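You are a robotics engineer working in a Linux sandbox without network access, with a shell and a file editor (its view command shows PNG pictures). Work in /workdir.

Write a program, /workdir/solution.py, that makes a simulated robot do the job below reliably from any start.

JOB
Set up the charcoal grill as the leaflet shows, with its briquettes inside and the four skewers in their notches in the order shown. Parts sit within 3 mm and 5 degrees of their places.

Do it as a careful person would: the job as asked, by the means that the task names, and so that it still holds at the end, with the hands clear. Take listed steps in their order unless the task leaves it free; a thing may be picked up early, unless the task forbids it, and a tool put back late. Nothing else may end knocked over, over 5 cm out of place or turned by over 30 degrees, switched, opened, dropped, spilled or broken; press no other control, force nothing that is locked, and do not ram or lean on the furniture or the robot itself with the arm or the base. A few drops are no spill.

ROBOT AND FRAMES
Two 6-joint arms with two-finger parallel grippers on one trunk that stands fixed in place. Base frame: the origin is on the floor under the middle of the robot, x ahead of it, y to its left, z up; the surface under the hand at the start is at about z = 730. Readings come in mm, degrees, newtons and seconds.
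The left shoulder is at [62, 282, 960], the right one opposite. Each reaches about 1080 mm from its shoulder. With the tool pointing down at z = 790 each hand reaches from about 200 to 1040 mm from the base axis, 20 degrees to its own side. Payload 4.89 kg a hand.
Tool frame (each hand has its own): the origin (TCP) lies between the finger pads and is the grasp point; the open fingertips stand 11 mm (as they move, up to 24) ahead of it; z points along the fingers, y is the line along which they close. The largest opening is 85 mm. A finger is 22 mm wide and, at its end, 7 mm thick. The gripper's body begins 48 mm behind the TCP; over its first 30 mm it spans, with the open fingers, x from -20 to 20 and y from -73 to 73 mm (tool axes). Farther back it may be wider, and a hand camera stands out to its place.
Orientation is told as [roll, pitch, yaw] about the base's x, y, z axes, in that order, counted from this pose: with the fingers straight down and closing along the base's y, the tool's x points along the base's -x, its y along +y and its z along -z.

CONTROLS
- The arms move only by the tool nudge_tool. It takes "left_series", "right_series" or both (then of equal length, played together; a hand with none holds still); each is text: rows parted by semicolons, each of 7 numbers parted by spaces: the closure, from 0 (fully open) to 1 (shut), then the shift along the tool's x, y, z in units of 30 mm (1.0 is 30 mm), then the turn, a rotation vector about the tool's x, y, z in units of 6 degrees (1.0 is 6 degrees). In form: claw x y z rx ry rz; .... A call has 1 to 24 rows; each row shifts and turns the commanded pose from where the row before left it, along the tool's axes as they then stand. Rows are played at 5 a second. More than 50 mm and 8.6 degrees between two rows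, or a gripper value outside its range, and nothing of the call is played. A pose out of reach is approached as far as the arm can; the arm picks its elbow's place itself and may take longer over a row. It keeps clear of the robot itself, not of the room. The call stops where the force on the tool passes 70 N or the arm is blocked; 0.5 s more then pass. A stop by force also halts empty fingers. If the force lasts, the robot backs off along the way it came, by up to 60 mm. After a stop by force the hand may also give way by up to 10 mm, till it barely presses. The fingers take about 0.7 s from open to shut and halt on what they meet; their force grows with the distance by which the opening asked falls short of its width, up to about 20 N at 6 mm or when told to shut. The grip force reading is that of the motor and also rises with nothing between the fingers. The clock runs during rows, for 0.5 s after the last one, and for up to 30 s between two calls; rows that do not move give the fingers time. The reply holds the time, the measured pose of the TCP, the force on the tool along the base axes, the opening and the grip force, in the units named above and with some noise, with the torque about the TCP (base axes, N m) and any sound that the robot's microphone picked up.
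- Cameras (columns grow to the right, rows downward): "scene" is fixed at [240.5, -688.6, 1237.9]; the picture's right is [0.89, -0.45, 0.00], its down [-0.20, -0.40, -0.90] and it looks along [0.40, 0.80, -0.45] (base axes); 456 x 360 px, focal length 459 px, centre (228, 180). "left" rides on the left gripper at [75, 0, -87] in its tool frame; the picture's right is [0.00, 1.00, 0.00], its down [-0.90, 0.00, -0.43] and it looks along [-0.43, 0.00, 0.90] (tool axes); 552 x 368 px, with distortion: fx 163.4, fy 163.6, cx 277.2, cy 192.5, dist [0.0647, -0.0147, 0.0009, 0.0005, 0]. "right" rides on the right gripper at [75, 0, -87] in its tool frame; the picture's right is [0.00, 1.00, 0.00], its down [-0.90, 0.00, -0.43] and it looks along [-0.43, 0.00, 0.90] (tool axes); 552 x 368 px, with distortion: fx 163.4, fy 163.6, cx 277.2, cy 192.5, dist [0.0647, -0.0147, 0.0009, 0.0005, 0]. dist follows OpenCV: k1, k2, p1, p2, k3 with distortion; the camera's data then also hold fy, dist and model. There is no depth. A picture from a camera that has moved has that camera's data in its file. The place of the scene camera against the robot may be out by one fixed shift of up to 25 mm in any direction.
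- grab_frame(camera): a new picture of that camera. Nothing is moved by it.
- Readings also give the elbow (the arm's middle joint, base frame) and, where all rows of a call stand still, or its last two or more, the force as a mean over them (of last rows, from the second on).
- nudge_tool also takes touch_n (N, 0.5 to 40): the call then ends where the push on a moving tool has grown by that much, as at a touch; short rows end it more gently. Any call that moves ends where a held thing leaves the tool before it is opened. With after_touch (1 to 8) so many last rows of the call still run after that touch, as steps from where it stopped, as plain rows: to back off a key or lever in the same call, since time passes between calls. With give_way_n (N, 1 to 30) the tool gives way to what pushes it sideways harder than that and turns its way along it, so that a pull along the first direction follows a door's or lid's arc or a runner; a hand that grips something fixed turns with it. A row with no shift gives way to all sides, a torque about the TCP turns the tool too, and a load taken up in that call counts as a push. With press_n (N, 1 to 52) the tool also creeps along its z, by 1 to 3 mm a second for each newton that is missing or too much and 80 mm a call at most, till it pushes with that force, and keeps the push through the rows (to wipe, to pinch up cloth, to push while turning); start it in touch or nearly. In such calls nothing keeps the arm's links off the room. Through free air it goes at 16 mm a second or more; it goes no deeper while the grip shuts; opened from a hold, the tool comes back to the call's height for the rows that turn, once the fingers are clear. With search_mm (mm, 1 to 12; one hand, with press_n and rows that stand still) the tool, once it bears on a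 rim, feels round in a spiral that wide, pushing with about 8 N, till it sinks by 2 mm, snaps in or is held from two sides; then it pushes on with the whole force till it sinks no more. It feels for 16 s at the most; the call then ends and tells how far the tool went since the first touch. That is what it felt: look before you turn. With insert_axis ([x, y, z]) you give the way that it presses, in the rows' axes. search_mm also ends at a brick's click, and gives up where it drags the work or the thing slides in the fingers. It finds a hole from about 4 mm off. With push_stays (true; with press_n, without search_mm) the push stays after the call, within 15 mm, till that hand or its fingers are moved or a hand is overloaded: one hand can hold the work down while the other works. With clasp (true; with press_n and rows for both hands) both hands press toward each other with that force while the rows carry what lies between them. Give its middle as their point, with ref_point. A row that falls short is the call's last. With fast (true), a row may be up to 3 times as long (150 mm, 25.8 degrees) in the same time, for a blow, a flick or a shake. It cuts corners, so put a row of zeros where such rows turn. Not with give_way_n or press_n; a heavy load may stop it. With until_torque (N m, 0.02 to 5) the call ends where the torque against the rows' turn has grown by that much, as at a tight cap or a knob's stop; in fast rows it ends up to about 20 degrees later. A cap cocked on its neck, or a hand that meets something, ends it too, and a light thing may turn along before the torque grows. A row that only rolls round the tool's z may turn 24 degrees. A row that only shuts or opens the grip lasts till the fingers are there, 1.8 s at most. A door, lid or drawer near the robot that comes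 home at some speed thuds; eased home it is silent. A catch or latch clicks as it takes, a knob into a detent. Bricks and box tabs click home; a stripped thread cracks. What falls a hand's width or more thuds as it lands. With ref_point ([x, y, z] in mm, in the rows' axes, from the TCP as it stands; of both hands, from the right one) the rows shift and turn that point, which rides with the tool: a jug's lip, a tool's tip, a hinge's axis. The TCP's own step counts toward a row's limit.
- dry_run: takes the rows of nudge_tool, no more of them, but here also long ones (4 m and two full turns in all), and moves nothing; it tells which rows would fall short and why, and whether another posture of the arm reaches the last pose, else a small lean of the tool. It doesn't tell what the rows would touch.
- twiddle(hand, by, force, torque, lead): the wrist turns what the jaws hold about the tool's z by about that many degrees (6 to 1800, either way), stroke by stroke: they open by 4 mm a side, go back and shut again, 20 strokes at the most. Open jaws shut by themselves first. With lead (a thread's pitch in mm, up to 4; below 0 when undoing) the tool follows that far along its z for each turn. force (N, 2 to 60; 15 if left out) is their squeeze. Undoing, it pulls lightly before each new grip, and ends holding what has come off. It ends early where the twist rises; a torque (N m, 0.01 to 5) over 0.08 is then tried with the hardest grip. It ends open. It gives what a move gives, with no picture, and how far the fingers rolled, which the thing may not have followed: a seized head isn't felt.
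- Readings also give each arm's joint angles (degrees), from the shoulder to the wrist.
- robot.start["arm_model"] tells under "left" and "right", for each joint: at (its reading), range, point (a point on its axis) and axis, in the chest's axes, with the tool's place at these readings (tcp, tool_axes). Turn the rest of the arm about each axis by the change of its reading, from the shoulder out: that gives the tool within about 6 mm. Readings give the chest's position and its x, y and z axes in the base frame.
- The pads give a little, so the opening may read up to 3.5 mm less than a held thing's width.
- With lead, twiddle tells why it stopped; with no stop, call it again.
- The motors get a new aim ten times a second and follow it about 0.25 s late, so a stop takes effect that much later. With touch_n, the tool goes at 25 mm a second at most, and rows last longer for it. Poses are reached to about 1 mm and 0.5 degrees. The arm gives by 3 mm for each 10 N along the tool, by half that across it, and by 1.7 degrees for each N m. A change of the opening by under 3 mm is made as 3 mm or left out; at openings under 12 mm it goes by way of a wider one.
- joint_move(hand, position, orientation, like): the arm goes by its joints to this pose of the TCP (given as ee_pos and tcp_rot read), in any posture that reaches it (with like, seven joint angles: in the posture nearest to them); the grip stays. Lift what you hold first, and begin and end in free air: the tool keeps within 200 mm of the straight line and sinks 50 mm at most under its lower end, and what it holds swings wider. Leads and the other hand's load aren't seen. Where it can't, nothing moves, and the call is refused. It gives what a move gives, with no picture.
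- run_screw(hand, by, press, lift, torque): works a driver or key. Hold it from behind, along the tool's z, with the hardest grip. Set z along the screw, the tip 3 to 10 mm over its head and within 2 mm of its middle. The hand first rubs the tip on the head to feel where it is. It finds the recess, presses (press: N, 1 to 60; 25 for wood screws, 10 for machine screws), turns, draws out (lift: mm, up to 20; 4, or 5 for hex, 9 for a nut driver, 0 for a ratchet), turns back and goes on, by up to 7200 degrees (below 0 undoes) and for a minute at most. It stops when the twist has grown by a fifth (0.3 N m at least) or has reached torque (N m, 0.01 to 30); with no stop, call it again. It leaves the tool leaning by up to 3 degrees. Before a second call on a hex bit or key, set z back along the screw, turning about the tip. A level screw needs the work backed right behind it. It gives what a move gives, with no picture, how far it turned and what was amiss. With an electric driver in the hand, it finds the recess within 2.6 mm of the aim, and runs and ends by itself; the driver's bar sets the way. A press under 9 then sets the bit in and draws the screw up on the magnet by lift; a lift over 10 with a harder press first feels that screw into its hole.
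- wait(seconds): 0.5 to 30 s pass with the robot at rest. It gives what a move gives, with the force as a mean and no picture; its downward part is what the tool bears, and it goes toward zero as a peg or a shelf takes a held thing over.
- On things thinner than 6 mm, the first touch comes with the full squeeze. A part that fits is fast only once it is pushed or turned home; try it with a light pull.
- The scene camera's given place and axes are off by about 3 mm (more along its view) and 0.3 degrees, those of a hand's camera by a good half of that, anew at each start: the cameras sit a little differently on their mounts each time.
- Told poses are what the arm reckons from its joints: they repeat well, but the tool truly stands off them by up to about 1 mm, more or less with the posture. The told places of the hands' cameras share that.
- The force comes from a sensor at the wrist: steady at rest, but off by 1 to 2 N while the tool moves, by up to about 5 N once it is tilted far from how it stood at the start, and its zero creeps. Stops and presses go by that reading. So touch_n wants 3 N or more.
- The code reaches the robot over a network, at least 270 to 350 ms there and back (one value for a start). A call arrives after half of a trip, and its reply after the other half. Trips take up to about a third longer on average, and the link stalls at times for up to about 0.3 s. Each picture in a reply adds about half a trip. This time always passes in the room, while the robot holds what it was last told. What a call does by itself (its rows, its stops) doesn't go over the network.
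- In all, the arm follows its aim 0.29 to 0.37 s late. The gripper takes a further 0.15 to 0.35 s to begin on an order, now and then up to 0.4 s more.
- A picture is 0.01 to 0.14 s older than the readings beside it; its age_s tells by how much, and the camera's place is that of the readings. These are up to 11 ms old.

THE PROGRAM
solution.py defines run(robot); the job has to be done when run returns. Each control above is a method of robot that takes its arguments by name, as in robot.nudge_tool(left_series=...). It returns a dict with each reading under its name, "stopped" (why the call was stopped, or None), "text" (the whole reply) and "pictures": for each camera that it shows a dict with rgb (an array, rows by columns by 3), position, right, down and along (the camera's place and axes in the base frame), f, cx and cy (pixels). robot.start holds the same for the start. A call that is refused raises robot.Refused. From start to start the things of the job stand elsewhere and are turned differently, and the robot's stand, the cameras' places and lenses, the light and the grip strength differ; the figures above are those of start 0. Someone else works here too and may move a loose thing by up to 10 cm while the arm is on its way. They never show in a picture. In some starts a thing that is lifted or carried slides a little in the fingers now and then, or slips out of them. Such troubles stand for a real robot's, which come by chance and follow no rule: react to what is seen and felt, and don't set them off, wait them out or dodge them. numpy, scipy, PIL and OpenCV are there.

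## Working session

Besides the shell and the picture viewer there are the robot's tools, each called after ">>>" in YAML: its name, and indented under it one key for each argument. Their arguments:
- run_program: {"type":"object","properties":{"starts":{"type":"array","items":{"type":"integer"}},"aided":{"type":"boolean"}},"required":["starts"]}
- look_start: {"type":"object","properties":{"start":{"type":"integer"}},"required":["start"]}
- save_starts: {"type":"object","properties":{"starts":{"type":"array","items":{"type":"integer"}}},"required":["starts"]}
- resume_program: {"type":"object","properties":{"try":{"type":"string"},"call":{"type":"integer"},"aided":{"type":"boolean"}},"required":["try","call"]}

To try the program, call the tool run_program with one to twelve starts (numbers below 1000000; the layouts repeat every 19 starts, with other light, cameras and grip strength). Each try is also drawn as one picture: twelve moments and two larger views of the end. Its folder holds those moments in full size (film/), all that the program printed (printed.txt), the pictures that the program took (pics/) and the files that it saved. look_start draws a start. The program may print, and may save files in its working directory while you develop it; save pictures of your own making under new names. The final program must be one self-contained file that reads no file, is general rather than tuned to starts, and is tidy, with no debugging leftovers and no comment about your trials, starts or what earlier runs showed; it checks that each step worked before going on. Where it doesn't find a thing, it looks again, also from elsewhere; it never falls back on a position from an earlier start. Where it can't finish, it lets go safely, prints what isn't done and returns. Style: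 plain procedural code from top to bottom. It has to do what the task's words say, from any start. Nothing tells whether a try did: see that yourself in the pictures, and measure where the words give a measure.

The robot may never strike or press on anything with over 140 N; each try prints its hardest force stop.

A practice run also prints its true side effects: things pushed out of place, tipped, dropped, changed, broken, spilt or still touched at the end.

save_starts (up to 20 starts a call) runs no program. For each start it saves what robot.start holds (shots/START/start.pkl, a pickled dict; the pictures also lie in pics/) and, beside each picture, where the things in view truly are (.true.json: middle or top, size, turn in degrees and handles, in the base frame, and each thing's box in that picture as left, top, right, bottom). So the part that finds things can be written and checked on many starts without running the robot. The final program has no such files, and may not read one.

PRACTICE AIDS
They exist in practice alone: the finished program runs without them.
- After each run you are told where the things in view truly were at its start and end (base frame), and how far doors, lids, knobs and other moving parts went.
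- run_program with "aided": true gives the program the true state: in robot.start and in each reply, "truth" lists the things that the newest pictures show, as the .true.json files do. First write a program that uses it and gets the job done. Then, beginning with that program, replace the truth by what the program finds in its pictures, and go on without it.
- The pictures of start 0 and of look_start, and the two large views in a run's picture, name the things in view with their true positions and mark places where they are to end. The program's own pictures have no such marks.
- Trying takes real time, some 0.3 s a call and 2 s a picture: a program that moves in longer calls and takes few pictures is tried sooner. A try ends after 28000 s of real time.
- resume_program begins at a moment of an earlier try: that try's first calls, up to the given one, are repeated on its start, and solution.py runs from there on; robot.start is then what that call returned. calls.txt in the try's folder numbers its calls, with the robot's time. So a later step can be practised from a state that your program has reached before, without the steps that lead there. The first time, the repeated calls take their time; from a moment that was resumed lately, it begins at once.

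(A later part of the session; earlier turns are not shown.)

```bash
cd /workdir && cat src/a_head.py src/b_parts.py src/c_camera.py
```

```text
"""Sets up the charcoal grill as its leaflet shows.

Lengths are in mm and angles in degrees. Poses are 4 x 4 matrices. A hand's frame has its origin at the TCP, z pointing
from the fingertips to the wrist and y along the closing line. A part's frame lies in the middle of its underside.
"""
from functools import cache
from itertools import product

import cv2
import numpy as np
from scipy.spatial import ConvexHull
from scipy.spatial.transform import Rotation

TABLE = 730.0
TABLE_DEPTH, TABLE_WIDTH = 714.0, 968.0
SIDE = {'left': 1, 'right': -1}
FULL_OPENING = 85.0

state = {}


class Trouble(Exception):
    """Something that keeps the job from being finished."""


class Slipped(Exception):
    """The held part has left the fingers."""


# ---------------------------------------------------------------- poses and convex solids

def pose(x=0.0, y=0.0, z=0.0, yaw=0.0, pitch=0.0, roll=0.0):
    result = np.eye(4)
    result[:3, :3] = Rotation.from_euler('xyz', [roll, pitch, yaw], degrees=True).as_matrix()
    result[:3, 3] = x, y, z
    return result


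def nudged(frame, change):
    """The frame shifted by change[:3] and turned by the rotation vector change[3:], both in its own axes."""
    step = np.eye(4)
    step[:3, :3] = cv2.Rodrigues(np.radians(np.asarray(change[3:], float)))[0]
    step[:3, 3] = change[:3]
    return frame @ step


def change_between(first, second):
    step = inverse(first) @ second
    return np.r_[step[:3, 3], Rotation.from_matrix(step[:3, :3]).as_rotvec(degrees=True)]


def difference(first, second):
    """The largest shift or turn between two poses."""
    return np.abs(change_between(first, second)).max()


def inverse(frame):
    return np.linalg.inv(frame)


def carried(frame, points):
    return np.asarray(points, float) @ frame[:3, :3].T + frame[:3, 3]


def raised(frame, height):
    return pose(z=height) @ frame


def yaw_of(frame):
    return np.degrees(np.arctan2(frame[1, 0], frame[0, 0]))


def tilt_of(frame):
    return np.degrees(np.arccos(np.clip(frame[2, 2], -1, 1)))


def unit(vectors):
    return vectors / np.maximum(np.linalg.norm(vectors, axis=-1, keepdims=True), 1e-9)


def solid(corners, shade=0):
    """The convex hull of the corners, with its face planes and its edges as (corner, corner, face, face).

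    The shade is 1 if it always shows brighter than what lies round it, and -1 if darker.
    """
    corners = np.asarray(corners, float)
    hull = ConvexHull(corners)
    same = (hull.equations[:, :3] @ hull.equations[:, :3].T > 0.99999).argmax(1)
    kept, face = np.unique(same, return_inverse=True)
    edges = [(*np.delete(hull.simplices[i], j), face[i], face[n])
             for i, adjoining in enumerate(hull.neighbors) for j, n in enumerate(adjoining)
             if n > i and face[n] != face[i]]
    return {'corners': corners, 'planes': hull.equations[kept], 'edges': np.array(edges), 'shade': shade}


def slab(x0, x1, y0, y1, z):
    return [[x, y, z] for x in (x0, x1) for y in (y0, y1)]


def ring(x, y, radius, z, sides=12):
    return [[x + radius * np.cos(a), y + radius * np.sin(a), z] for a in np.arange(sides) * 2 * np.pi / sides]


def box(x0, x1, y0, y1, z0, z1):
    return solid(slab(x0, x1, y0, y1, z0) + slab(x0, x1, y0, y1, z1))


def mirrored(solids, x=False, y=False):
    signs = [[a, b, 1] for a in ((1, -1) if x else (1,)) for b in ((1, -1) if y else (1,))]
    return [solid(each['corners'] * sign, each['shade']) for each in solids for sign in signs]


def placed(frame, solids):
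    back = inverse(frame)
    return [dict(each, corners=carried(frame, each['corners']), planes=each['planes'] @ back) for each in solids]


def first_hit(solids, origin, directions):
    """How far each ray, given by a unit vector, goes before it enters one of the solids."""
    nearest = np.full(len(directions), np.inf)
    for each in solids:
        planes, towards = each['planes'], unit(each['corners'] - origin)
        middle = unit(towards.sum(0))
        cone = (towards @ middle).min()
        near = np.flatnonzero(directions @ middle >= (cone if cone > 0 else -1))
        slope = directions[near] @ planes[:, :3].T
        reach = -(planes[:, :3] @ origin + planes[:, 3]) / np.where(slope == 0, 1e-12, slope)
        enter = np.where(slope < 0, reach, -np.inf).max(1)
        leave = np.where(slope >= 0, reach, np.inf).min(1)
        nearest[near] = np.minimum(nearest[near], np.where((enter < leave) & (enter > 0), enter, np.inf))
    return nearest


def clearance(balls, solids):
    """The least gap between the balls, given as rows of (x, y, z, radius), and the solids."""
    gaps = [((balls[:, :3] @ each['planes'][:, :3].T + each['planes'][:, 3]).max(1) - balls[:, 3]).min()
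            for each in solids]
    return min(gaps, default=np.inf)


# ---------------------------------------------------------------- the things on the table

def kind(solids, colour, spread, alike=((0, 0),), lying=((0, 0),), turns=(0, 180), rolls=(0,)):
    """A model. Its colour is (brightness, red over green, green over blue), as logarithms against the table's.

    alike: the (pitch, roll) that leave its looks unchanged; lying: those in which it can lie, the best first;
    turns: the yaws in which it may sit in its place; rolls: those that don't matter, though they change its looks.
    """
    corners = np.vstack([each['corners'] for each in solids])
    middle = (corners.min(0) + corners.max(0)) / 2
    attitudes = [pose(0, 0, 0, 0, *angles) @ pose(*-middle) for angles in lying]
    flips = [pose(*middle, 0, *angles) @ pose(*-middle) for angles in alike]
    return {'solids': solids, 'corners': corners, 'hull': solid(corners), 'middle': middle, 'colour': np.array(colour),
            'spread': np.array(spread), 'holes': [each for each in solids if each['shade'] < 0],
            'turns': [pose(yaw=turn) for turn in turns], 'rolls': [pose(roll=roll) for roll in rolls],
            'flips': flips, 'symmetries': flips + [pose(*middle, 180) @ pose(*-middle) @ flip for flip in flips],
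            'rests': [raised(each, TABLE - carried(each, corners)[:, 2].min()) for each in attitudes]}


def base_solids():
    def cheek(x0, x1, y0, y1, top):
        return solid(slab(x0, x1, y0, y1, 20) + slab(x0, x1, y0, y1, 87.5) + slab(*top, 90.3))

    post = [box(92.8, 108.66, 42.64, 58.53, 20, 90.3),
            solid(ring(100.1, 50, 4, 90.3) + ring(100.1, 50, 4, 102.1) + ring(100.1, 50, 2.83, 103.2)),
            cheek(85.2, 92.8, 55.67, 58.53, (85.2, 92.8, 57.15, 58.53)),
            cheek(85.2, 92.8, 41.65, 44.5, (85.2, 92.8, 41.65, 43.03)),
            cheek(105.8, 108.66, 35.2, 42.64, (107.28, 108.66, 35.2, 42.64)),
            cheek(91.64, 94.5, 35.2, 42.64, (91.64, 93.02, 35.2, 42.64))]
    return ([box(-118, 118, -68, 68, 14, 20)] + mirrored(post, x=True, y=True)
            + mirrored([box(-70, 70, 39.3, 41.3, 20, 24.6)], y=True)
            + mirrored([box(81.5, 83.5, -28, 28, 20, 24.6)], x=True)
            + mirrored([solid(ring(100, 51, 10, 0, 8) + ring(100, 51, 10, 14, 8))], x=True, y=True))


def pan_solids():
    rim = [(-1.1, 16.9), (-0.6, 17.9), (0.6, 17.9), (1.1, 16.9), (0, 15.8)]
    return ([solid(slab(-75.5, 75.5, -33.5, 33.5, 1.9) + slab(-75, 75, -33, 33, 0), 1)]
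            + mirrored([solid([[x, 37 + y, z] for x in (-75, 75) for y, z in rim], 1)], y=True)
            + mirrored([solid([[79 + x, y, z] for y in (-33, 33) for x, z in rim], 1)], x=True))


def grate_solids():
    return (mirrored([box(-79.3, 79.3, 30.7, 37.1, 6.5, 14.9)], y=True)
            + [box(x - 1.35, x + 1.35, -30.7, 30.7, 6.5, 19.9) for x in np.arange(-2.5, 3) * 31.3]
            + [box(-78, 78, y - 1.75, y + 1.75, 6.5, 10.2) for y in (-18, 0, 18)]
            + mirrored([box(67.5, 72.5, 28, 33, 0, 6.5)], x=True, y=True))


def briquette_solids():
    return [solid([[x, y, 11.7 + z] for x, z, _ in ring(0, 0, 13.5, 0, 6) for y in (-28, 28)])]


def rail_solids():
    teeth = [(x - 18.9, x + 18.9, x - 14.1, x + 14.1) for x in (-44, 0, 44)]
    teeth += [(69.2, 85.8, 74, 81.1), (-85.8, -69.2, -81.1, -74)]
    return ([box(-93.1, 93.1, -6.9, 6.9, 0, 5.8)]
            + mirrored([solid(ring(100, 0, 9.8, 0, 16) + ring(100, 0, 9.8, 5.8, 16))], x=True)
            + mirrored([solid(ring(100, 0, 5, 5.7) + ring(100, 0, 5, 5.85), -1)], x=True)
            + [solid(slab(a, b, -1.9, 1.9, 5.8) + slab(c, d, -1.9, 1.9, 18)) for a, b, c, d in teeth])


def skewer_solids(pieces, pitch, along, across, high, roll=0):
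    """A stick along x, its point towards +x, with its food as it hangs. The frame lies on the stick's axis."""
    stick = solid([[x, y, z] for y, z, _ in ring(0, 0, 2, 0, 10) for x in (-85, 78)] + [[85, 0, 0]])
    ball = np.array([[np.sin(a), y, z] for a in np.radians(np.arange(-78, 79, 26))
                     for y, z, _ in ring(0, 0, np.cos(a), 0, 14)])
    piece = carried(pose(roll=roll), ball * [along, across, high])
    return [stick] + [solid(piece + [(i - (pieces - 1) / 2) * pitch, 0, 0]) for i in range(pieces)]


def rack_solids():
    ribs = [box(-110, 110, 6, 34, 8, 17.5), box(-110, 110, 46, 58, 8, 17.5)]
    return [box(-110, 110, -58, 58, 0, 8)] + mirrored(ribs, y=True)


def tray_solids():
    teeth = [(x - 31, x + 31, x - 21, x + 21) for x in (-62, 0, 62)] + [(93, 111, 103, 111), (-111, -93, -111, -103)]
    comb = [solid(slab(a, b, 56, 64, 25) + slab(c, d, 56, 64, 37)) for a, b, c, d in teeth]
    return [box(-111, 111, -64, 64, 0, 6)] + mirrored([box(-111, 111, 56, 64, 6, 25), *comb], y=True)


DARK, METAL = ((-1.05, 0.01, -0.02), (0.6, 0.1, 0.1)), ((0, 0, -0.02), (9, 0.08, 0.08))
CLAY, PAPER = ((-0.7, 0.52, 0.32), (0.9, 0.1, 0.13)), ((0.35, 0.02, 0.05), (0.3, 0.08, 0.08))
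WALL = {'alike': [(0, 0), (0, 180)], 'lying': [(0, 0), (90, 0), (0, 90)]}
SKEWER = {'alike': [(0, roll) for roll in range(0, 360, 2)], 'turns': (0,)}
OBLONG = dict(SKEWER, rolls=range(0, 180, 30))
KINDS = {
    'base': kind(base_solids(), *DARK),
    'pan': kind(pan_solids(), *METAL, lying=[(0, 0), (0, 180)]),
    'grate': kind(grate_solids(), *DARK, lying=[(0, 0), (0, 180)]),
    'briquette': kind(briquette_solids(), (-1.2, 0.01, 0), (0.55, 0.1, 0.1),
                      alike=[(pitch, 0) for pitch in range(0, 360, 60)], lying=[(0, 0), (0, 90)]),
    'short wall': kind([box(-41.5, 41.5, -5, 5, 0, 70)], *CLAY, **WALL),
    'long wall': kind([box(-91.5, 91.5, -5, 5, 0, 70)], *CLAY, **WALL),
    'rail': kind(rail_solids(), *METAL, lying=[(0, 0), (0, 123), (0, 90)]),
    'tomato': kind(skewer_solids(3, 25.7, 12.9, 14.6, 14.6), (-0.5, 0.95, 0.47), (0.7, 0.28, 0.3), **SKEWER),
    'shallot': kind(skewer_solids(3, 26, 12.8, 12.6, 12.4), (-0.3, 0.5, -0.18), (0.7, 0.15, 0.18), **SKEWER),
    'garlic': kind(skewer_solids(5, 15, 7.2, 12.5, 7.2, 55), (0.2, 0.1, 0.14), (0.55, 0.06, 0.09), **OBLONG),
    'pepper': kind(skewer_solids(6, 12.4, 5.8, 16.8, 5.8, 23), (-0.5, -0.35, 0.8), (0.7, 0.2, 0.3), **OBLONG),
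    'rack': kind(rack_solids(), (-0.8, 0.28, 0.3), (0.8, 0.1, 0.14)),
    'tray': kind(tray_solids(), (-0.4, 0.2, 0.4), (0.7, 0.07, 0.16)),
    'leaflet foot': kind([solid(slab(0, 20, -210, 210, 1) + slab(20, 21, -210, 210, 35))], *PAPER),
    'leaflet': kind([solid(slab(0, 200, -210, 210, 0) + slab(147, 155, -210, 210, 267))], *PAPER),
}
WALL_SLOTS = [('short wall', pose(-60, -40, 8)), ('short wall', pose(60, -40, 8)),
              ('long wall', pose(0, 0, 8)), ('long wall', pose(0, 40, 8))]
KINDS['full rack'] = kind(rack_solids() + [placed(slot, KINDS[name]['solids'])[0] for name, slot in WALL_SLOTS],
                          (-0.7, 0.42, 0.31), (0.9, 0.18, 0.13))
SKEWERS = ('tomato', 'shallot', 'garlic', 'pepper')
HOLDER = {'short wall': 'rack', 'long wall': 'rack', **{name: 'tray' for name in SKEWERS}}
HEIGHT_IN = {'rack': 8.0, 'tray': 28.0, None: 0.0}
COUNTS = {'leaflet foot': 1, 'base': 1, **{name: 1 for name in SKEWERS}, 'tray': 1, 'full rack': 1,
          'grate': 1, 'briquette': 5, 'pan': 1, 'rail': 2}


# ---------------------------------------------------------------- the gripper and its camera

CAMERA_MOUNT = pose(-75, 0, 87, pitch=-25.55) @ pose(yaw=90, roll=180)
# Edges of the left half of the fully open gripper, from which a camera's true mount is found.
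GRIPPER_EDGES = np.array([
    [[-10.20, -44.49, -3.38], [-10.30, -44.44, 25.66]], [[11.85, -43.10, -3.11], [11.67, -43.02, 25.68]],
    [[-10.35, -48.26, 26.27], [-10.31, -43.94, 25.95]], [[-18.88, -30.11, 48.71], [-18.90, -22.33, 57.79]],
    [[-11.31, -14.26, 49.45], [-11.30, -8.47, 49.47]], [[-11.32, -5.75, 49.99], [-11.32, -0.60, 51.39]],
    [[-12.82, -73.15, 37.64], [-13.10, -69.82, 62.60]]])


def finger_reach(opening):
    """How far the fingertips stand ahead of the TCP."""
    return np.sqrt(57.5 ** 2 - (max(opening, 11.4) / 2 - 5.7) ** 2) - 33


def gripper_solids(opening):
    """The fingers and the palm, a little oversize."""
    y, tip = opening / 2, -finger_reach(opening)
    finger = [solid(slab(-11.5, 11.5, y - 0.3, y + 8, tip - 0.5) + slab(-11.5, 11.5, y - 0.3, y + 13, tip + 38)),
              solid(slab(-14, 14, y + 1, y + 15, tip + 36) + slab(-14, 14, y + 1, y + 31, tip + 47)
                    + slab(-14, 14, y + 1, y + 32, tip + 58)),
              solid(slab(-19.5, 19.5, y + 1.5, y + 15, tip + 38.5) + slab(-19.5, 19.5, y + 1.5, y + 15, tip + 50)
                    + slab(-19.5, 19.5, 6, 21, 83)),
              solid(slab(-14, 14, y + 14, y + 32, tip + 52) + slab(-14, 14, 27, 70, 85))]
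    palm = solid(slab(-11.5, 11.5, -18, 18, 48.7) + slab(-37, 37, -30, 30, 66) + slab(-38, 38, -38, 38, 95))
    return mirrored(finger, y=True) + [palm]


def project(lens, points):
    """Pixels of points given in the camera's frame; points far outside the view land outside the picture."""
    depth = np.maximum(points[..., 2], 1e-3)
    x, y = points[..., 0] / depth, points[..., 1] / depth
    k1, k2, p1, p2, k3 = lens['dist']
    r2 = np.minimum(x * x + y * y, 4.3)
    scale = np.where(r2 < 4.3, 1 + r2 * (k1 + r2 * (k2 + r2 * k3)), 3)
    return np.stack([lens['cx'] + lens['f'] * (x * scale + 2 * p1 * x * y + p2 * (r2 + 2 * x * x)),
                     lens['cy'] + lens['fy'] * (y * scale + p1 * (r2 + 2 * y * y) + 2 * p2 * x * y)], -1)


def pixel_rays(lens, shape):
    """The ray of every second pixel, in the camera's frame."""
    rows, columns = np.mgrid[0:shape[0]:2, 0:shape[1]:2]
    matrix = np.array([[lens['f'], 0, lens['cx']], [0, lens['fy'], lens['cy']], [0, 0, 1]])
    pixels = np.stack([columns, rows], -1).reshape(-1, 1, 2).astype(float)
    flat = cv2.undistortPoints(pixels, matrix, np.array(lens['dist']))
    return unit(np.c_[flat[:, 0], np.ones(len(flat))]).reshape(*rows.shape, 3)


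def make_view(hand, picture, where, opening):
    """A picture with all that is needed to compare models with it; where is the hand's pose."""
    mount = state['mount'][hand]
    image = cv2.GaussianBlur(picture['rgb'].astype(np.float32), (0, 0), 0.6)
    lens = {key: picture[key] for key in ('f', 'fy', 'cx', 'cy', 'dist')}
    rays = pixel_rays(lens, image.shape)
    hidden = np.isfinite(first_hit(gripper_solids(opening), mount[:3, 3], rays.reshape(-1, 3) @ mount[:3, :3].T))
    free = cv2.resize(1 - hidden.reshape(rays.shape[:2]).astype(np.float32), image.shape[1::-1])
    free[:3] = free[-3:] = free[:, :3] = free[:, -3:] = 0
    red, green, blue = np.moveaxis(np.log(image + 6), 2, 0)
    tones = np.dstack([(red + green + blue) / 3, red - green, green - blue])
    seen = tones[free > 0.5]
    grey = seen[np.linalg.norm(seen[:, 1:] - state['white'].get(hand, np.median(seen[:, 1:], 0)), axis=1) < 0.1]
    table = np.r_[np.percentile(grey[:, 0], 65), np.median(grey[:, 1:], 0)]
    grain = np.median(np.linalg.norm(image[:200, 1:] - image[:200, :-1], axis=2)) / 1.73
    return {'where': where, 'mount': mount, 'camera': where @ mount, 'lens': lens, 'rays': rays, 'image': image,
            'free': free, 'tones': (tones - table).astype(np.float32), 'table': table, 'grain': grain}


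def pixels_of(view, points):
    return project(view['lens'], carried(inverse(view['camera']), points))


def sample(image, pixels):
    pixels = np.clip(pixels, -9, 9000).astype(np.float32)
    return cv2.remap(image, pixels[..., 0], pixels[..., 1], cv2.INTER_LINEAR)


def likeness(model, tones):
    return np.exp(-0.5 * np.minimum(((tones - model['colour']) / model['spread']) ** 4, 50).sum(-1))
```

```bash
cd /workdir && cat src/d_fit.py src/e_search.py
```

```text
# ---------------------------------------------------------------- fitting a model's edges to pictures

def visible_edges(solids, eye, spacing, blockers=()):
    """Points of the outlines and sharp edges seen from the eye, about spacing (radians) apart.

    With them come their directions, and on which side they are brighter where that is known.
    """
    starts, ends, shades = [], [], []
    for each in solids:
        planes, (a, b, f, g) = each['planes'], each['edges'].T
        front = planes[:, :3] @ eye + planes[:, 3] > 0
        sharp = (planes[f, :3] * planes[g, :3]).sum(1) < 0.45
        shown = (front[f] != front[g]) | (front[f] & sharp)
        starts.append(each['corners'][a[shown]])
        ends.append(each['corners'][b[shown]])
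        inner_side = np.sign(np.cross(ends[-1] - eye, starts[-1] - eye) @ (each['corners'].mean(0) - eye))
        shades.append(each['shade'] * inner_side)
    starts, ends = np.vstack(starts), np.vstack(ends)
    shares = np.r_[0, np.cumsum(np.linalg.norm(unit(starts - eye) - unit(ends - eye), axis=1) / spacing + 1e-9)]
    edge, along = np.divmod(np.interp(np.arange(0.5, shares[-1]), shares, np.arange(len(shares))), 1)
    edge = edge.astype(int)
    points = starts[edge] + along[:, None] * (ends - starts)[edge]
    clear = first_hit([*solids, *blockers], eye, unit(points - eye)) > np.linalg.norm(points - eye, axis=1) - 0.4
    return points[clear], unit(ends - starts)[edge[clear]], np.concatenate(shades)[edge[clear]]


def edge_profiles(view, to_camera, points, directions, shades, offsets):
    """For edge points: how they shift across the edge with the model's pose, and the picture's contrast at offsets."""
    lens = view['lens']
    pixels = project(lens, carried(to_camera, points))
    along = unit(project(lens, carried(to_camera, points + 0.1 * directions)) - pixels)
    across = along[:, ::-1] * [1, -1]
    moved = [project(lens, carried(nudged(to_camera, 0.02 * step), points)) for step in np.eye(6)]
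    shifts = np.stack([((each - pixels) * across).sum(1) / 0.02 for each in moved], 1)
    lines = pixels[:, None] + offsets[None, :, None] * across[:, None]
    contrast = sum(sign * sample(view['image'], lines + side * along[:, None] + 0.6 * sign * across[:, None])
                   for side in (-1, 0, 1) for sign in (1, -1))
    expected = contrast.sum(2) * shades[:, None] >= 0
    return shifts, expected * np.linalg.norm(contrast, axis=2) / 6.24 / (1.5 + view['grain'])


def align(shifts, contrast, offsets, slack, centre, widely):
    """The change of pose that brings the edge points onto the strongest contrast, and the share that finds some."""
    rows, step = np.arange(len(shifts)), offsets[1] - offsets[0]
    strength = contrast ** 2 / (1 + contrast ** 2)
    inner = contrast[:, 1:-1]
    peak = (inner >= contrast[:, :-2]) & (inner > contrast[:, 2:]) & (inner > 0.7)
    bend = np.minimum(contrast[:, :-2] - 2 * inner + contrast[:, 2:], -1e-6)
    peak_at = offsets[1:-1] + step * np.clip(0.5 * (contrast[:, :-2] - contrast[:, 2:]) / bend, -0.5, 0.5)
    scaled = shifts * slack
    leverage = (scaled @ inverse(scaled.T @ scaled + 0.02 * len(rows) * np.eye(6)) * scaled).sum(1)
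    importance = 0.4 / len(rows) + 0.6 * leverage / leverage.sum()
    change = np.zeros(6)
    if widely:
        ridges = (peak * (0.7 * strength[:, 1:-1] + 0.3 * inner / (inner + 5))).astype(np.float32)
        random = np.random.default_rng(0)
        for share in (1.0, 0.35, 0.12):
            blur = max(0.7, np.median(np.abs(shifts) @ slack) * share / 6) / step
            reach = np.arange(-int(2 * blur), int(2 * blur) + 1)
            hills = np.max([np.roll(ridges, k, 1) * np.exp(-0.5 * (k / blur) ** 2) for k in reach], 0)
            trials = np.vstack([change, change + share * slack * random.uniform(-1, 1, (1200, 6))])
            columns = np.clip(np.rint((trials @ shifts.T - offsets[1]) / step).astype(int), 0, hills.shape[1] - 1)
            scores = hills[rows, columns] @ importance - 0.01 * (((trials - centre) / slack) ** 2).sum(1)
            change = trials[scores.argmax()]
    for blur in (1.2, 0.8, 0.6, 0.5, 0.5, 0.5):
        misses = peak_at - (shifts @ change)[:, None]
        merit = peak * strength[:, 1:-1] * np.sqrt(inner) / (1 + (misses / blur) ** 2)
        nearest = merit.argmax(1)
        miss = misses[rows, nearest]
        weight = (peak * strength[:, 1:-1])[rows, nearest] / (1 + (miss / blur) ** 2) ** 2
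        weighted = shifts.T * weight * min(2.0, 600 / len(rows))
        change = change + np.linalg.solve(weighted @ shifts + np.diag(slack ** -2.0),
                                          weighted @ miss + (centre - change) / slack ** 2)
    return change, importance @ (peak[rows, nearest] & (np.abs(miss) < 0.9))


def fit_edges(edges_seen, guess, views, slack):
    """Fits a pose, within about the slack (three shifts, three turns, in its own axes), to the views.

    edges_seen(frame, eye) gives what visible_edges does. Returns the pose and the share of edges found,
    which counts for less where few are in view.
    """
    frame, slack = guess, np.array(slack, float)
    for widely in (True, False):
        tracks = []
        for view in views:
            to_camera = inverse(view['camera']) @ frame
            points, directions, shades = edges_seen(frame, inverse(to_camera)[:3, 3])
            pixels = project(view['lens'], carried(to_camera, points))
            shown = sample(view['free'], pixels[None])[0] > 0.9 if len(points) else []
            if np.sum(shown) >= 8:
                tracks.append((view, to_camera, points[shown], directions[shown], shades[shown]))
        if not tracks:
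            return guess, 0.0
        probe = np.vstack([edge_profiles(*track, np.zeros(1))[0] for track in tracks])
        reach = min(45, np.percentile(np.linalg.norm(probe * slack, axis=1), 90)) + 3 if widely else 3
        offsets = np.arange(-reach, reach + 0.1, 0.4)
        shifts, contrast = map(np.vstack, zip(*[edge_profiles(*track, offsets) for track in tracks]))
        change, found = align(shifts, contrast, offsets, slack, change_between(frame, guess), widely)
        frame = nudged(frame, change)
    return frame, found * min(len(shifts) / 40, 1)


def fit(name, guess, views, slack, blockers=(), pivot=np.eye(4), fittings=()):
    """Fits a thing, with any further solids on it, to the views. The slack counts in the pivot, a frame on it."""
    def edges_seen(frame, eye):
        return visible_edges(solids, eye, 0.012 * np.sqrt(len(views)), placed(inverse(frame), blockers))

    results = []
    for roll in KINDS[name]['rolls']:
        solids = placed(inverse(pivot) @ roll, [*KINDS[name]['solids'], *fittings])
        results.append(fit_edges(edges_seen, guess @ pivot, views, slack))
    frame, found = max(results, key=lambda result: result[1])
    return frame @ inverse(pivot), found


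def colour_share(name, frame, views, blockers=()):
    """How much of what should show the thing in the views has its colour."""
    model, shares = KINDS[name], []
    for view in views:
        to_model = inverse(frame) @ view['camera']
        eye, rays = to_model[:3, 3], view['rays'] @ to_model[:3, :3].T
        widest = (unit(model['corners'] - eye) @ unit(-eye)).min()
        near = (rays @ unit(-eye) > widest) & (view['free'][::2, ::2] > 0.9)
        depth = first_hit(model['solids'], eye, rays[near])
        hit = np.isfinite(depth)
        shown = depth[hit] < first_hit(placed(inverse(frame), blockers), eye, rays[near][hit])
        shares.extend(likeness(model, view['tones'][::2, ::2][near][hit][shown]))
    return np.mean(shares) if len(shares) > 5 else 0.0


def calibrate_camera(views):
    """The camera's mount, from where the fully open fingers show in its pictures."""
    edges = np.vstack([GRIPPER_EDGES, GRIPPER_EDGES * [1, -1, 1]])
    edges = carried(inverse(CAMERA_MOUNT), edges)
    points = np.vstack([edges[:, 0] + share * (edges[:, 1] - edges[:, 0]) for share in np.arange(0.05, 1, 0.1)])
    directions = np.tile(unit(edges[:, 1] - edges[:, 0]), (10, 1))
    bare = [dict(view, camera=np.eye(4), free=np.ones_like(view['free']), grain=view['grain'] - 0.7) for view in views]
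    offset, found = fit_edges(lambda frame, eye: (points, directions, np.zeros(len(points))), np.eye(4), bare,
                              [5, 5, 9, 0.2, 0.2, 0.2])
    return CAMERA_MOUNT @ inverse(offset), found


# ---------------------------------------------------------------- searching the table

CELL = 2.0


def marks(model, tones):
    """Where a plan view shows the model's holes, darker than all round them, or if it has none, its colour."""
    if not model['holes']:
        return np.maximum(likeness(model, tones) - likeness(model, np.zeros(3)), 0)
    brightness = cv2.GaussianBlur(tones[..., 0], (0, 0), 0.6)
    around = np.min([np.roll(brightness, np.rint(step[:2]).astype(int), (0, 1)) for step in ring(0, 0, 3.6, 0, 8)], 0)
    return cv2.dilate(np.clip((around - brightness) / 0.15, 0, 1), np.ones((3, 3)))


def plan_view(views, bounds, height, model, known=()):
    """The views laid onto a level plane: per cell the edge direction (doubled, two layers) and the model's marks."""
    x0, x1, y0, y1 = bounds
    y, x = np.mgrid[y0:y1:CELL, x0:x1:CELL]
    points = np.dstack([x, y, np.full_like(x, height)])
    layers, weights = np.zeros((*x.shape, 3), np.float32), np.full(x.shape, 2e-3, np.float32)
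    for view in views:
        seen = carried(inverse(view['camera']), points)
        pixels = project(view['lens'], seen)
        steepness = (view['camera'][2, 3] - height) / np.linalg.norm(seen, axis=2)
        depths = first_hit(placed(inverse(view['camera']), known), np.zeros(3), view['rays'].reshape(-1, 3))
        bare = sample(np.float32(np.isinf(depths)).reshape(view['rays'].shape[:2]), pixels / 2)
        weight = cv2.erode(np.float32(sample(view['free'], pixels) * bare > 0.9), np.ones((5, 5))) * steepness ** 6
        tones = sample(view['tones'], pixels)
        smooth = cv2.GaussianBlur(tones * np.float32([1, 0.5, 0.5]), (0, 0), 0.5)
        dy, dx = np.gradient(smooth, axis=(0, 1))
        power = (dx * dx + dy * dy).sum(2) + 0.05 ** 2
        edges = np.dstack([(dx * dx - dy * dy).sum(2) / power, 2 * (dx * dy).sum(2) / power])
        layers += weight[..., None] * np.dstack([edges, marks(model, tones)])
        weights += weight
    return layers / weights[..., None]


def footprint(solids, origin, shape):
    cells = np.zeros(shape, np.uint8)
    for each in solids:
        cv2.fillConvexPoly(cells, cv2.convexHull(np.rint((each['corners'][:, :2] - origin) / CELL).astype(np.int32)), 1)
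    return cells


def stencil(solids, marked):
    """What plan_view shows of the solids, as weights for its three layers, and the height at which it shows best."""
    points, directions, _ = visible_edges(solids, np.array([0, 0, 1e4]), 1e-4)
    level = np.percentile(points[:, 2], 40)
    near = np.abs(points[:, 2] - level) < 8
    half = int(np.linalg.norm(points[:, :2], axis=1).max() / CELL) + 8
    doubled = -(directions[near, 0] + 1j * directions[near, 1]) ** 2
    edges = np.zeros((2 * half + 1, 2 * half + 1, 2), np.float32)
    columns, rows = (np.rint(points[near, :2] / CELL).astype(int) + half).T
    edges[rows, columns] = np.c_[doubled.real, doubled.imag]
    edges = cv2.GaussianBlur(edges, (0, 0), 0.8)
    inside = footprint(marked, (-half * CELL, -half * CELL), edges.shape[:2])
    around = cv2.dilate(inside, np.ones((11, 11))) - cv2.dilate(inside, np.ones((3, 3)))
    colour = inside / inside.sum() - around / around.sum()
    return np.dstack([edges / np.linalg.norm(edges, axis=2).sum(), colour]).astype(np.float32), level


def likely_places(name, rest, views, bounds, taken, count):
    """The best matches of a thing within the bounds; rest gives its height and how it lies, before it is turned."""
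    model = KINDS[name]
    weights, level = stencil(placed(rest, model['solids']), placed(rest, model['holes'] or model['solids']))
    margin = weights.shape[0] // 2
    wider = np.array(bounds) + CELL * margin * np.array([-1, 1, -1, 1])
    layers = plan_view(views, wider, level, model, taken)
    front, back, right, left = state['table']
    layers[footprint([box(front + 8, back, right + 14, left - 14, 0, 1)], wider[::2], layers.shape[:2]) == 0] = 0
    layers = cv2.split(layers)
    yaws = np.arange(-90, 90, 3)
    scores = []
    for yaw in yaws:
        turn = cv2.getRotationMatrix2D((margin, margin), -float(yaw), 1)
        a, b, colour = cv2.split(cv2.warpAffine(weights, turn, weights.shape[:2]))
        cos, sin = np.float32([np.cos(np.radians(2 * yaw)), np.sin(np.radians(2 * yaw))])
        turned = (a * cos - b * sin, a * sin + b * cos, colour)
        scores.append(sum(cv2.matchTemplate(layer, part, cv2.TM_CCORR) for layer, part in zip(layers, turned)))
    best, best_yaw = np.max(scores, 0), yaws[np.argmax(scores, 0)]
    rows, columns = np.nonzero(best == cv2.dilate(best, np.ones((11, 11))))
    order = np.argsort(-best[rows, columns])[:count]
    return [(pose(bounds[0] + CELL * c, bounds[2] + CELL * r, 0, best_yaw[r, c]) @ rest, best[r, c])
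            for r, c in zip(rows[order], columns[order])]


def nearest_views(views, frame):
    """The four views that show a place best."""
    def remoteness(view):
        shown = sample(view['free'], pixels_of(view, carried(frame, [[[0, 0, 10]]])))[0, 0]
        return np.linalg.norm(view['camera'][:3, 3] - frame[:3, 3]) + 200 * (1 - shown)

    return sorted(views, key=remoteness)[:4]


def solids_of(things):
    return [each for thing in things for each in placed(thing['pose'], KINDS[thing['name']]['solids'])]


def hulls_of(things):
    return [placed(thing['pose'], [KINDS[thing['name']]['hull']])[0] for thing in things]


def middle_of(name, frame):
    return carried(frame, KINDS[name]['middle'])


def top_of(thing):
    return carried(thing['pose'], KINDS[thing['name']]['corners'])[:, 2].max()


def most_alike(name, frame, before):
    """Of the poses in which a thing looks the same, the one that is most upright and most like the one before."""
    return max((frame @ each for each in KINDS[name]['symmetries']),
               key=lambda each: 4 * each[2, 2] + np.trace(before[:3, :3].T @ each[:3, :3]))


def neighbours(things, frame, distance=260):
    return [thing for thing in things if np.linalg.norm(thing['pose'][:2, 3] - frame[:2, 3]) < distance]


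def judge(name, guess, views, others, slack=(6, 6, 1, 0.3, 0.3, 4)):
    """The fitted pose, with the shares of the thing's edges and of its colour that the views then show.

    The slack counts in level axes through the thing's middle.
    """
    views, blockers = nearest_views(views, guess), solids_of(neighbours(others, guess))
    pivot = inverse(guess) @ pose(*middle_of(name, guess), yaw_of(guess))
    frame, edges = fit(name, guess, views, slack, blockers, pivot)
    if name in SKEWERS:
        slid = [frame @ pose(shift) for shift in range(-6, 7)]
        frame = max(slid, key=lambda each: colour_share(name, each, views, blockers))
        frame, edges = fit(name, frame, views, np.minimum(slack, 1), blockers, pivot)
    return frame, edges, colour_share(name, frame, views, blockers)


def usual_rest(name):
    return pose(z=TABLE + HEIGHT_IN[HOLDER.get(name)])


def find(name, views, bounds, others, rest=None):
    """The thing's pose within the bounds (x0, x1, y0, y1), apart from the other things; None if it doesn't show."""
    taken = hulls_of(thing for thing in others if HOLDER.get(name) != thing['name'])
    best, best_merit = None, 0
    for guess, match in likely_places(name, usual_rest(name) if rest is None else rest, views, bounds, taken, 4):
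        for turn in KINDS[name]['turns'] if name == 'full rack' else [np.eye(4)]:
            frame, edges, colour = judge(name, guess @ turn, views, others)
            if edges > 0.45 and colour > 0.35 and match + edges + colour > best_merit:
                best, best_merit = frame, match + edges + colour
    return best
```

```bash
cd /workdir && cat src/f_motion.py src/h_plan.py
```

```text
# ---------------------------------------------------------------- moving the arms

TRAVEL_HEIGHT = 128.0
# The units of a row of nudge_tool; the tool's x and z point the other way than those of a hand's frame.
ROW_UNITS = np.array([-30, 30, -30, -6, 6, -6])


def balls_along(start, end, radius, count):
    return np.c_[np.linspace(start, end, count), np.full(count, radius)]


@cache
def gripper_balls(opening):
    y, tip = opening / 2, -finger_reach(opening)
    finger = np.vstack([balls_along((x, y + 3.8, tip + 3.8), (x, y + 3.8, tip + 38), 4.0, 8)
                        for x in (-7.5, -2.5, 2.5, 7.5)]
                       + [balls_along((x, y + 7, tip + 18), (x, y + 8, tip + 38), 6.0, 4) for x in (-5, 5)]
                       + [balls_along((x, y + 8, tip + 44), (x, y + 25, tip + 52), 8.0, 4) for x in (-7, 7)]
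                       + [balls_along((x, y + 8, tip + 46), (x, 14, 78), 9.0, 5) for x in (-11, 11)]
                       + [balls_along((0, y + 22, tip + 58), (0, 55, 78), 15.0, 3)])
    body = np.vstack([balls_along((0, 0, 90), (0, 0, 190), 42.0, 5),
                      [[-75, 0, 90, 22], [-80, 0, 104, 32], [-50, 0, 110, 25], [42, 0, 110, 25]]])
    return np.vstack([finger, finger * [1, -1, 1, 1], body])


def hand_balls(frame, opening, load):
    """The hand at a pose, as balls. The load is given by its corners, in the hand's frame."""
    balls = np.vstack([gripper_balls(opening), np.c_[np.reshape(load, (-1, 3)), np.zeros(len(load))]])
    return np.c_[carried(frame, balls[:, :3]), balls[:, 3]]


def posture(hand, frame):
    """The arm with its elbow up: heading, roll of the last joint, distance from shoulder to wrist, links as balls."""
    side, up = SIDE[hand], frame[:3, 2]
    foot, wrist = np.array([60, 420 * side, 960]), frame[:3, 3] + 242 * up
    span = wrist - foot
    heading = np.arctan2(span[1], span[0]) + side * np.arcsin(min(134 / np.hypot(*span[:2]), 1))
    ahead, left = np.array([np.cos(heading), np.sin(heading), 0]), np.array([-np.sin(heading), np.cos(heading), 0])
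    link = unit(np.cross(left, up))
    bend = wrist - 100 * link
    forward, upward = (bend - foot) @ ahead, bend[2] - foot[2]
    stretch = np.hypot(forward, upward)
    rise = np.arctan2(upward, forward) + np.arccos(min((425 ** 2 + stretch ** 2 - 392 ** 2) / (850 * stretch), 1))
    elbow = foot + 425 * (np.cos(rise) * ahead + [0, 0, np.sin(rise)]) - 7 * side * left
    outer = bend + 127 * side * left
    links = np.vstack([balls_along(elbow, outer, 60.0, 7), balls_along(outer, bend, 58.0, 3),
                       balls_along(bend, wrist, 56.0, 3)])
    roll = np.arctan2(frame[:3, 0] @ np.cross(up, link), frame[:3, 0] @ link)
    return np.degrees(heading), np.degrees(roll), stretch, links


def room_solids():
    """Table, side wall, back wall, the shelf on it, the counter to the right, and the leaflet."""
    front, back, right, left = state['table']
    leaflets = [thing for thing in state['things'] if thing['name'] == 'leaflet']
    return [box(front, back, right, left, 0, TABLE), box(-500, back, left, left + 200, 0, 2000),
            box(back, back + 200, -1000, left, 0, 2000), box(front + 500, back, right + 130, left, 1235, 1265),
            box(front - 100, back, -1000, right, 0, 900), *solids_of(leaflets)]


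def freedom(hand, frame, opening, obstacles, load=()):
    """How much room the arm has at a pose, in mm at the fingers; negative if it can't be there."""
    _, roll, stretch, links = posture(hand, frame)
    limits = min((808 - stretch) / 4, (171 - abs(roll)) / 2)
    if limits < 0:
        return limits
    return min(limits, (clearance(links, obstacles) - 10) / 4, clearance(hand_balls(frame, opening, load), obstacles))


def travel_pose(frame, opening, load=()):
    """The pose, raised or lowered until the hand and its load pass over everything on the table."""
    balls, standing = hand_balls(frame, opening, load), others_than(state['held'] and state['held']['thing'])
    tops = [top_of(thing) + 18 for thing in standing if thing['name'] != 'leaflet']
    return raised(frame, max([TABLE + TRAVEL_HEIGHT, *tops]) - (balls[:, 2] - balls[:, 3]).min())


def drawn_back(frame, height):
    """The hand's pose that much higher; over the first stretch the pads keep to their planes."""
    closing = frame[:3, 1]
    return pose(*min(height, 30) * unit([0, 0, 1] - closing[2] * closing)) @ raised(frame, max(height - 30, 0))


def coordinates(hand, frame):
    """Position, lean and turn of a pose; the turn is counted so that the last joint stays within its range."""
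    axis = np.cross([0, 0, 1], frame[:3, 2])
    lean = unit(axis) * np.degrees(np.arctan2(np.linalg.norm(axis), frame[2, 2]))
    turn = yaw_of(nudged(np.eye(4), [0, 0, 0, *-lean]) @ frame)
    heading, roll = posture(hand, frame)[:2]
    return np.r_[frame[:3, 3], lean[:2], turn + 360 * round((heading + roll - turn) / 360)]


def pose_at(values):
    return nudged(pose(*values[:3]), [0, 0, 0, *values[3:5], 0]) @ pose(yaw=values[5])


def path(first, last, step=42.0):
    """Poses between two sets of coordinates, one for each row, starting and ending gently."""
    span = last - first
    shift, turn = np.linalg.norm(span[:3]), np.linalg.norm(span[3:5]) + abs(span[5])
    count = int(np.ceil(1.3 * max(shift / step, turn / 8, 0.5)))
    shares = np.arange(1, count + 1) / count
    return [pose_at(first + span * share) for share in shares - 0.045 * np.sin(2 * np.pi * shares)]


def read_pose(hand):
    roll, pitch, yaw = state['reply'][hand + '_tcp_rot']
    return pose(*state['reply'][hand + '_ee_pos'], yaw, pitch, roll)


def width(hand):
    return state['reply'][hand + '_grip_width']


def holding(plan):
    return max(plan['across'] - 6, plan['squeeze'] + 0.9) < width(plan['hand']) < plan['across'] + 3


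def play(hand, frames, still=2, **options):
    """Takes the hand through the poses, one a row. Returns why it stopped short, or None."""
    closure = 1 - state['opening'][hand] / FULL_OPENING
    frames = frames + [[state['aim'][hand], *frames][-1]] * still
    for first in range(0, len(frames), 24):
        aims = frames[first:first + 24]
        changes = [change_between(a, b) for a, b in zip([state['aim'][hand], *aims], aims)]
        rows = [' '.join('%.5f' % value for value in (closure, *change / ROW_UNITS)) for change in changes]
        state['reply'] = state['robot'].nudge_tool(**{hand + '_series': '; '.join(rows)}, **options)
        stopped = state['reply']['stopped']
        if not stopped and np.any(np.abs(change_between(aims[-1], read_pose(hand))) > [15, 15, 15, 5, 5, 5]):
            stopped = 'fell short'
        slipped = state['held'] and ('left the tool' in (stopped or '') or not holding(state['held']))
        state['aim'][hand] = read_pose(hand) if stopped else aims[-1]
        if slipped:
            raise Slipped
        if stopped:
            return stopped
    return None


def move(hand, goal, step=42.0, **options):
    return play(hand, path(coordinates(hand, state['aim'][hand]), coordinates(hand, goal), step), **options)


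def set_opening(hand, opening):
    state['opening'][hand] = opening
    if play(hand, [], still=4):
        play(hand, [], still=4)


def open_space(hand):
    """A place over the table where the arm is free to turn."""
    _, _, right, left = state['table']
    return np.array([520, min(300, left - 330) if hand == 'left' else max(-150, right + 250)])


def travel(hand, goal, load=()):
    """Goes to the goal over the things on the table, by the way that leaves enough room."""
    first, last = coordinates(hand, state['aim'][hand]), coordinates(hand, goal)
    safe = max(travel_pose(frame, width(hand), load)[2, 3] for frame in [state['aim'][hand], *path(first, last)])
    start, end = (np.r_[each[:2], max(each[2], safe), each[3:]] for each in (first, last))
    middle, obstacles, best, best_room = open_space(hand), room_solids(), None, -np.inf
    turn_first, turn_last = [np.r_[start[:3], end[3:]]], [np.r_[end[:3], start[3:]]]
    for way in ([], turn_first, turn_last, [np.r_[middle, start[2:]], np.r_[middle, end[2:]]]):
        stops = [first, start, *way, end, last]
        frames = [frame for a, b in zip(stops, stops[1:]) if np.abs(b - a).max() > 0.01 for frame in path(a, b)]
        room = min((freedom(hand, frame, width(hand), obstacles, load) for frame in frames), default=0)
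        if room > best_room + 0.5:
            best, best_room = frames, room
        if room > 8:
            break
    if best_room < -8:
        raise Trouble('the %s arm finds no free way' % hand)
    if play(hand, best):
        raise Trouble('the %s arm was stopped on its way' % hand)


def look(hand):
    picture = state['robot'].grab_frame(camera=hand)['pictures'][hand]
    state['aim'][hand] = told_camera(picture) @ inverse(state['told mount'][hand])
    return make_view(hand, picture, state['aim'][hand], width(hand))


def look_from(hand, goal):
    """A picture from the pose, or from as near to it as the arm has room."""
    nearer = (pose(*share * (open_space(hand) - goal[:2, 3])) @ goal for share in np.linspace(0, 1, 21))
    travel(hand, next((frame for frame in nearer if freedom(hand, frame, width(hand), room_solids()) > 2), goal))
    return look(hand)


def told_camera(picture):
    camera, axes = pose(*picture['position']), np.transpose([picture['right'], picture['down'], picture['along']])
    camera[:3, :3] = Rotation.from_matrix(axes).as_matrix()
    return camera


def take_turn(hand):
    """Parks the other arm, high and out of the way."""
    for other in SIDE:
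        if other != hand and state['parked'] != other:
            park(other)
            state['parked'] = other


def park(hand):
    travel(hand, pose(345, min(state['table'][3] - 220, 480) if hand == 'left' else -400, 1080))



# ---------------------------------------------------------------- planning a grasp

def grasp(frame, across, opening, cost=0, squeeze=0, tips=(0,)):
    """A way to hold a part. The frame's y is the closing line, and the fingertips reach down to its origin.

    across: the part's width there; opening: that of the fingers on the way in; squeeze: the one asked to grip it;
    tips: sideways leans that the part follows when it is gripped.
    """
    return {'frame': frame, 'across': across, 'opening': opening, 'cost': cost, 'squeeze': squeeze, 'tips': tips}


def food_grasps(across, squeeze, opening, roll=0, cost=0):
    """A skewer is held by its middle piece, and gently: a full squeeze can break its stick."""
    return [grasp(pose(roll=roll) @ pose(z=depth), across, opening, cost + more, squeeze)
            for depth, more in ((-7.5, 0), (-5, 2))]


def wall_grasps(half):
    """By its faces from above or from an end, or across its height from a side."""
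    tips, stations = (0, -14, 14), (0, 20 - half, half - 20)
    return ([grasp(pose(z=41), 10, 24)] + [grasp(pose(x, 0, 49), 10, 24, 4 + abs(x) / 20, tips=tips) for x in stations]
            + [grasp(pose(end * (half - 24), 0, 35, pitch=90 * end), 10, 24, 3, tips=tips) for end in (1, -1)]
            + [grasp(pose(x, depth * side, 35, roll=90 * side), 70, 78, 6 - depth + abs(x) / 20)
               for x, side, depth in product(stations, (1, -1), (3.6, -0.5))])


GRASPS = {
    'pan': [grasp(pose(z=7), 76, 85)],
    'grate': [grasp(pose(z=7.5), 74.8, 85), grasp(pose(z=11.8, yaw=90), 34, 50, 3)],
    'briquette': [grasp(pose(z=6.8), 56, 72), grasp(pose(z=3.5, yaw=90), 27, 43, 1)],
    'short wall': wall_grasps(41.5)
                  + [grasp(pose(0, 3.6 * side, z, roll=90 * side) @ pose(yaw=90), 83, 85, 3 + abs(z - 35) / 10)
                     for z, side in product((35, 18, 52), (1, -1))],
    'long wall': wall_grasps(91.5),
    'rail': [grasp(pose(z=8), 3.8, 22, tips=(0, -8, 8, -14, 14))]
            + [grasp(pose(0, -2.9 * side, 2.9, roll=90 * side), 5.8, 18, 2) for side in (1, -1)],
    'tomato': food_grasps(27.5, 22, 42),
    'shallot': food_grasps(23, 17.5, 38),
    'garlic': food_grasps(26, 20.3, 34),
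    'pepper': food_grasps(34, 29, 41, roll=23) + food_grasps(34, 29, 46, cost=6),
}
# For each kind: its places in the base's frame, the height above them at which it first comes near its guides,
# and the height from which on it may be let go.
PLACES = {
    'pan': ([pose(0, 0, 20)], 4.6, 2.8),
    'grate': ([pose(0, 0, 31.8)], 6.5, 2.8),
    'briquette': ([pose(x * 31.3, 0, 42.2) for x in (-2, 2, -1, 1, 0)], 9.8, 4.2),
    'short wall': ([pose(x, 0, 20, 90) for x in (-100.1, 100.1)], 70.3, 12),
    'long wall': ([pose(0, y, 20) for y in (-50, 50)], 70.3, 12),
    'rail': ([pose(0, y, 90.3) for y in (-50, 50)], 13.0, 2.8),
    **{name: ([pose(66 - 44 * index, 0, 98.3, -90)], 12.2, 4.5) for index, name in enumerate(SKEWERS)},
}
STEEPEST = 58


def grips(name):
    """The hand's poses on a part: for each grasp both ways round, and with leans about the closing line."""
    for each in GRASPS[name]:
        back = pose(z=finger_reach(each['across']) - 4)
        for turn, lean, tip in product((0, 180), range(-56, 57, 8), each['tips']):
            pinch = each['frame'] @ pose(0, 0, 4 + 11 * abs(np.sin(np.radians(lean))) + abs(tip) / 10, turn, lean)
            yield dict(each, take=pinch @ pose(roll=tip) @ back, hold=pinch @ back, pinch=pinch,
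                       cost=each['cost'] + abs(tip) / 4, release=min(each['across'] + 10, each['opening']),
                       load=carried(inverse(pinch @ back), KINDS[name]['corners']))


def room_at(hand, frame, opening, things, load=()):
    """The least room on the way down to a pose."""
    obstacles = room_solids() + solids_of(neighbours(things, frame, 450))
    top = travel_pose(frame, opening, load)[2, 3] - frame[2, 3]
    room = np.inf
    for height in (0, top, *np.arange(12, top, 25)):
        room = min(room, freedom(hand, drawn_back(frame, height), opening, obstacles))
        if room < 0:
            break
    return room


def ways_to_take(thing, others):
    """The grips, each with its hand, for which the others leave room where the thing lies; the easiest first.

    A part that lies on its side may be righted in any way that leaves its looks unchanged.
    A grip that has failed more than once counts as harder.
    """
    name, options = thing['name'], []
    flips = KINDS[name]['flips'] if tilt_of(thing['pose']) > 60 else [np.eye(4)]
    for hand, flip, grip in product(SIDE, flips, grips(name)):
        take = flip @ grip['take']
        pick = thing['pose'] @ take
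        if tilt_of(pick) < STEEPEST:
            _, roll, stretch, _ = posture(hand, pick)
            cost = grip['cost'] + tilt_of(pick) / 16 + stretch / 400 + 0.4 * (hand == state['parked']) + abs(roll) / 300
            cost += 3 * max(sum(difference(take, failed) < 10 for failed in thing['failed grips']) - 1, 0)
            options.append(dict(grip, take=take, flip=flip, thing=thing, hand=hand, roll=roll, cost=cost))
    for plan in sorted(options, key=lambda option: option['cost']):
        room = room_at(plan['hand'], thing['pose'] @ plan['take'], plan['opening'], others + [thing])
        if room > 0.4:
            yield dict(plan, cost=plan['cost'] + 4 / room, least=plan['cost'])


def plan_transfer(plans, targets):
    """The best of the ways to take a thing, with the one of the targets to which it brings it, or None."""
    best = None
    for plan in plans:
        if best and plan['least'] >= best['cost']:
            break
        hand, others = plan['hand'], others_than(plan['thing'])
        for index, target in enumerate(targets):
            put = target @ plan['hold']
            cost = plan['cost'] + tilt_of(put) / 16 + index / 200
            if tilt_of(put) > STEEPEST or best and cost >= best['cost']:
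                continue
            room = min(room_at(hand, put, plan[opening], others, plan['load']) for opening in ('across', 'release'))
            cost += abs(posture(hand, put)[1] - plan['roll']) / 200 + 2 / max(room, 0.5)
            if room > 0.5 and (not best or cost < best['cost']):
                best = dict(plan, target=target, cost=cost)
    return best


def free_spots(thing, rest, keep_off=()):
    """Poses on the bare table where the thing can be put down to be taken anew: for each yaw some of the roomiest."""
    front, _, right, left = state['table']
    obstacles, shunned, spots = hulls_of(others_than(thing)), hulls_of(keep_off), []
    for yaw in range(0, 360, 45):
        skin, ranked = skin_of(thing['name'], pose(yaw=yaw) @ rest)[::8], []
        for x, y in product(np.arange(front + 70, front + 430, 30), np.arange(right + 170, left - 170, 30)):
            balls = skin + [x, y, 0, 0]
            room = min(clearance(balls, obstacles), clearance(balls, shunned) - 65, balls[:, 0].min() - front - 20)
            if room > 20:
                ranked.append((np.linalg.norm([x, y] - thing['pose'][:2, 3]) / 10 - min(room, 100), x, y))
        spots += [(rank, x, y, yaw) for rank, x, y in sorted(ranked)[:12:3]]
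    return [pose(x, y, 0, yaw) @ rest for _, x, y, yaw in sorted(spots)]


def way_stations(name):
    """The attitudes in which a part may be put down on the table, the best first. A tipped rail falls onto its foot."""
    tipped = [pose(z=TABLE + 6.6, roll=42), pose(z=TABLE + 6.6, roll=-42)] if name == 'rail' else []
    on_other_end = [KINDS[name]['rests'][1] @ pose(yaw=180)] if 'wall' in name else []
    rests = KINDS[name]['rests']
    return [rests[0], *tipped, *on_other_end, *rests[1:]]


def plan_relay(thing, plans, rests, keep_off=()):
    """The plan for putting a part down on the bare table, in the first of the attitudes that can be had, or None."""
    for rest in rests if plans else []:
        plan = plan_transfer(plans, free_spots(thing, rest, keep_off))
        if plan:
            return dict(plan, place=None)
    return None


def plan_anew(thing, others):
    return plan_relay(thing, list(ways_to_take(thing, others)), way_stations(thing['name']))


def plan_drag(thing, others):
    """The plan for pulling a part, with the shut fingertips on its back, to where it can be taken, or None."""
    above = middle_of(thing['name'], thing['pose']) + [0, 0, 200]
    back = above - [0, 0, min(first_hit(solids_of([thing]), above, np.array([[0, 0, -1]]))[0], 200)]
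    skin, obstacles = skin_of(thing['name'], thing['pose']), solids_of(neighbours(others, thing['pose'], 400))
    least, yaw = min(clearance(skin, obstacles), 0) - 2, yaw_of(thing['pose'])
    touches = [(hand, pose(*back, yaw + turn, lean) @ pose(z=finger_reach(0)))
               for lean, hand, turn in product((0, 12, -12, 24, -24), SIDE, range(0, 360, 30))]
    touches = [(hand, touch) for hand, touch in touches if room_at(hand, touch, 0, others) > 2]
    for length, turn in product((25, 50, 90, 140), np.arange(0, 360, 22.5)) if touches else []:
        steps = carried(pose(yaw=yaw + turn), np.linspace((0, 0, 0), (length, 0, 0), length // 8))
        if (on_table((skin[:, :3] + back) / 2 + steps[-1])
                and all(clearance(skin + [*step, 0], obstacles) > least for step in steps)
                and any(ways_to_take(dict(thing, pose=pose(*0.7 * steps[-1]) @ thing['pose']), others))):
            for hand, touch in touches:
                if all(room_at(hand, pose(*step) @ touch, 0, others) > 2 for step in steps[::-1]):
                    return {'thing': thing, 'hand': hand, 'touch': touch, 'pull': pose(*steps[-1])}
    return None


def gap_between(thing, other):
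    return clearance(skin_of(thing['name'], thing['pose']), hulls_of([other]))


def plan_setback(thing, loose):
    """The plan for a part that can't go straight to its place: onto the bare table, if need be after its neighbours."""
    gaps = [gap_between(thing, other) for other in loose]
    near = [loose[index] for index in np.argsort(gaps) if gaps[index] < 80 and loose[index] is not thing][:3]
    for planner, count in product((plan_anew, plan_drag), range(len(near) + 1)):
        plan = planner(thing, others_than(thing, *near[:count]))
        if plan and count:
            other = near[count - 1]
            ways = list(ways_to_take(other, others_than(other)))
            plan = plan_relay(other, ways, KINDS[other['name']]['rests'][:1], [thing])
        if plan:
            return plan
    raise Trouble('the %s cannot be reached' % thing['name'])


def next_move(name):
    """The plan for a loose part of a kind. Parts of other kinds that have fallen onto the base are cleared first."""
    base = the('base')
    loose = [thing for thing in state['things'] if thing['name'] in PLACES and thing['place'] is None]
    for thing in loose:
        if thing['name'] != name and thing['fallen'] and gap_between(thing, base) < 0:
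            return plan_setback(thing, loose)
    wanted = sorted((thing for thing in loose if thing['name'] == name),
                    key=lambda thing: (not thing['fallen'], np.linalg.norm(thing['pose'][:2, 3] - base['pose'][:2, 3])))
    targets = [base['pose'] @ place for place in free_places(name)]
    for thing in wanted[:1] if wanted[0]['fallen'] else wanted:
        plan = plan_transfer(ways_to_take(thing, others_than(thing)), targets)
        if plan:
            return dict(plan, place=inverse(base['pose']) @ plan['target'])
    return plan_setback(wanted[0], loose)
```

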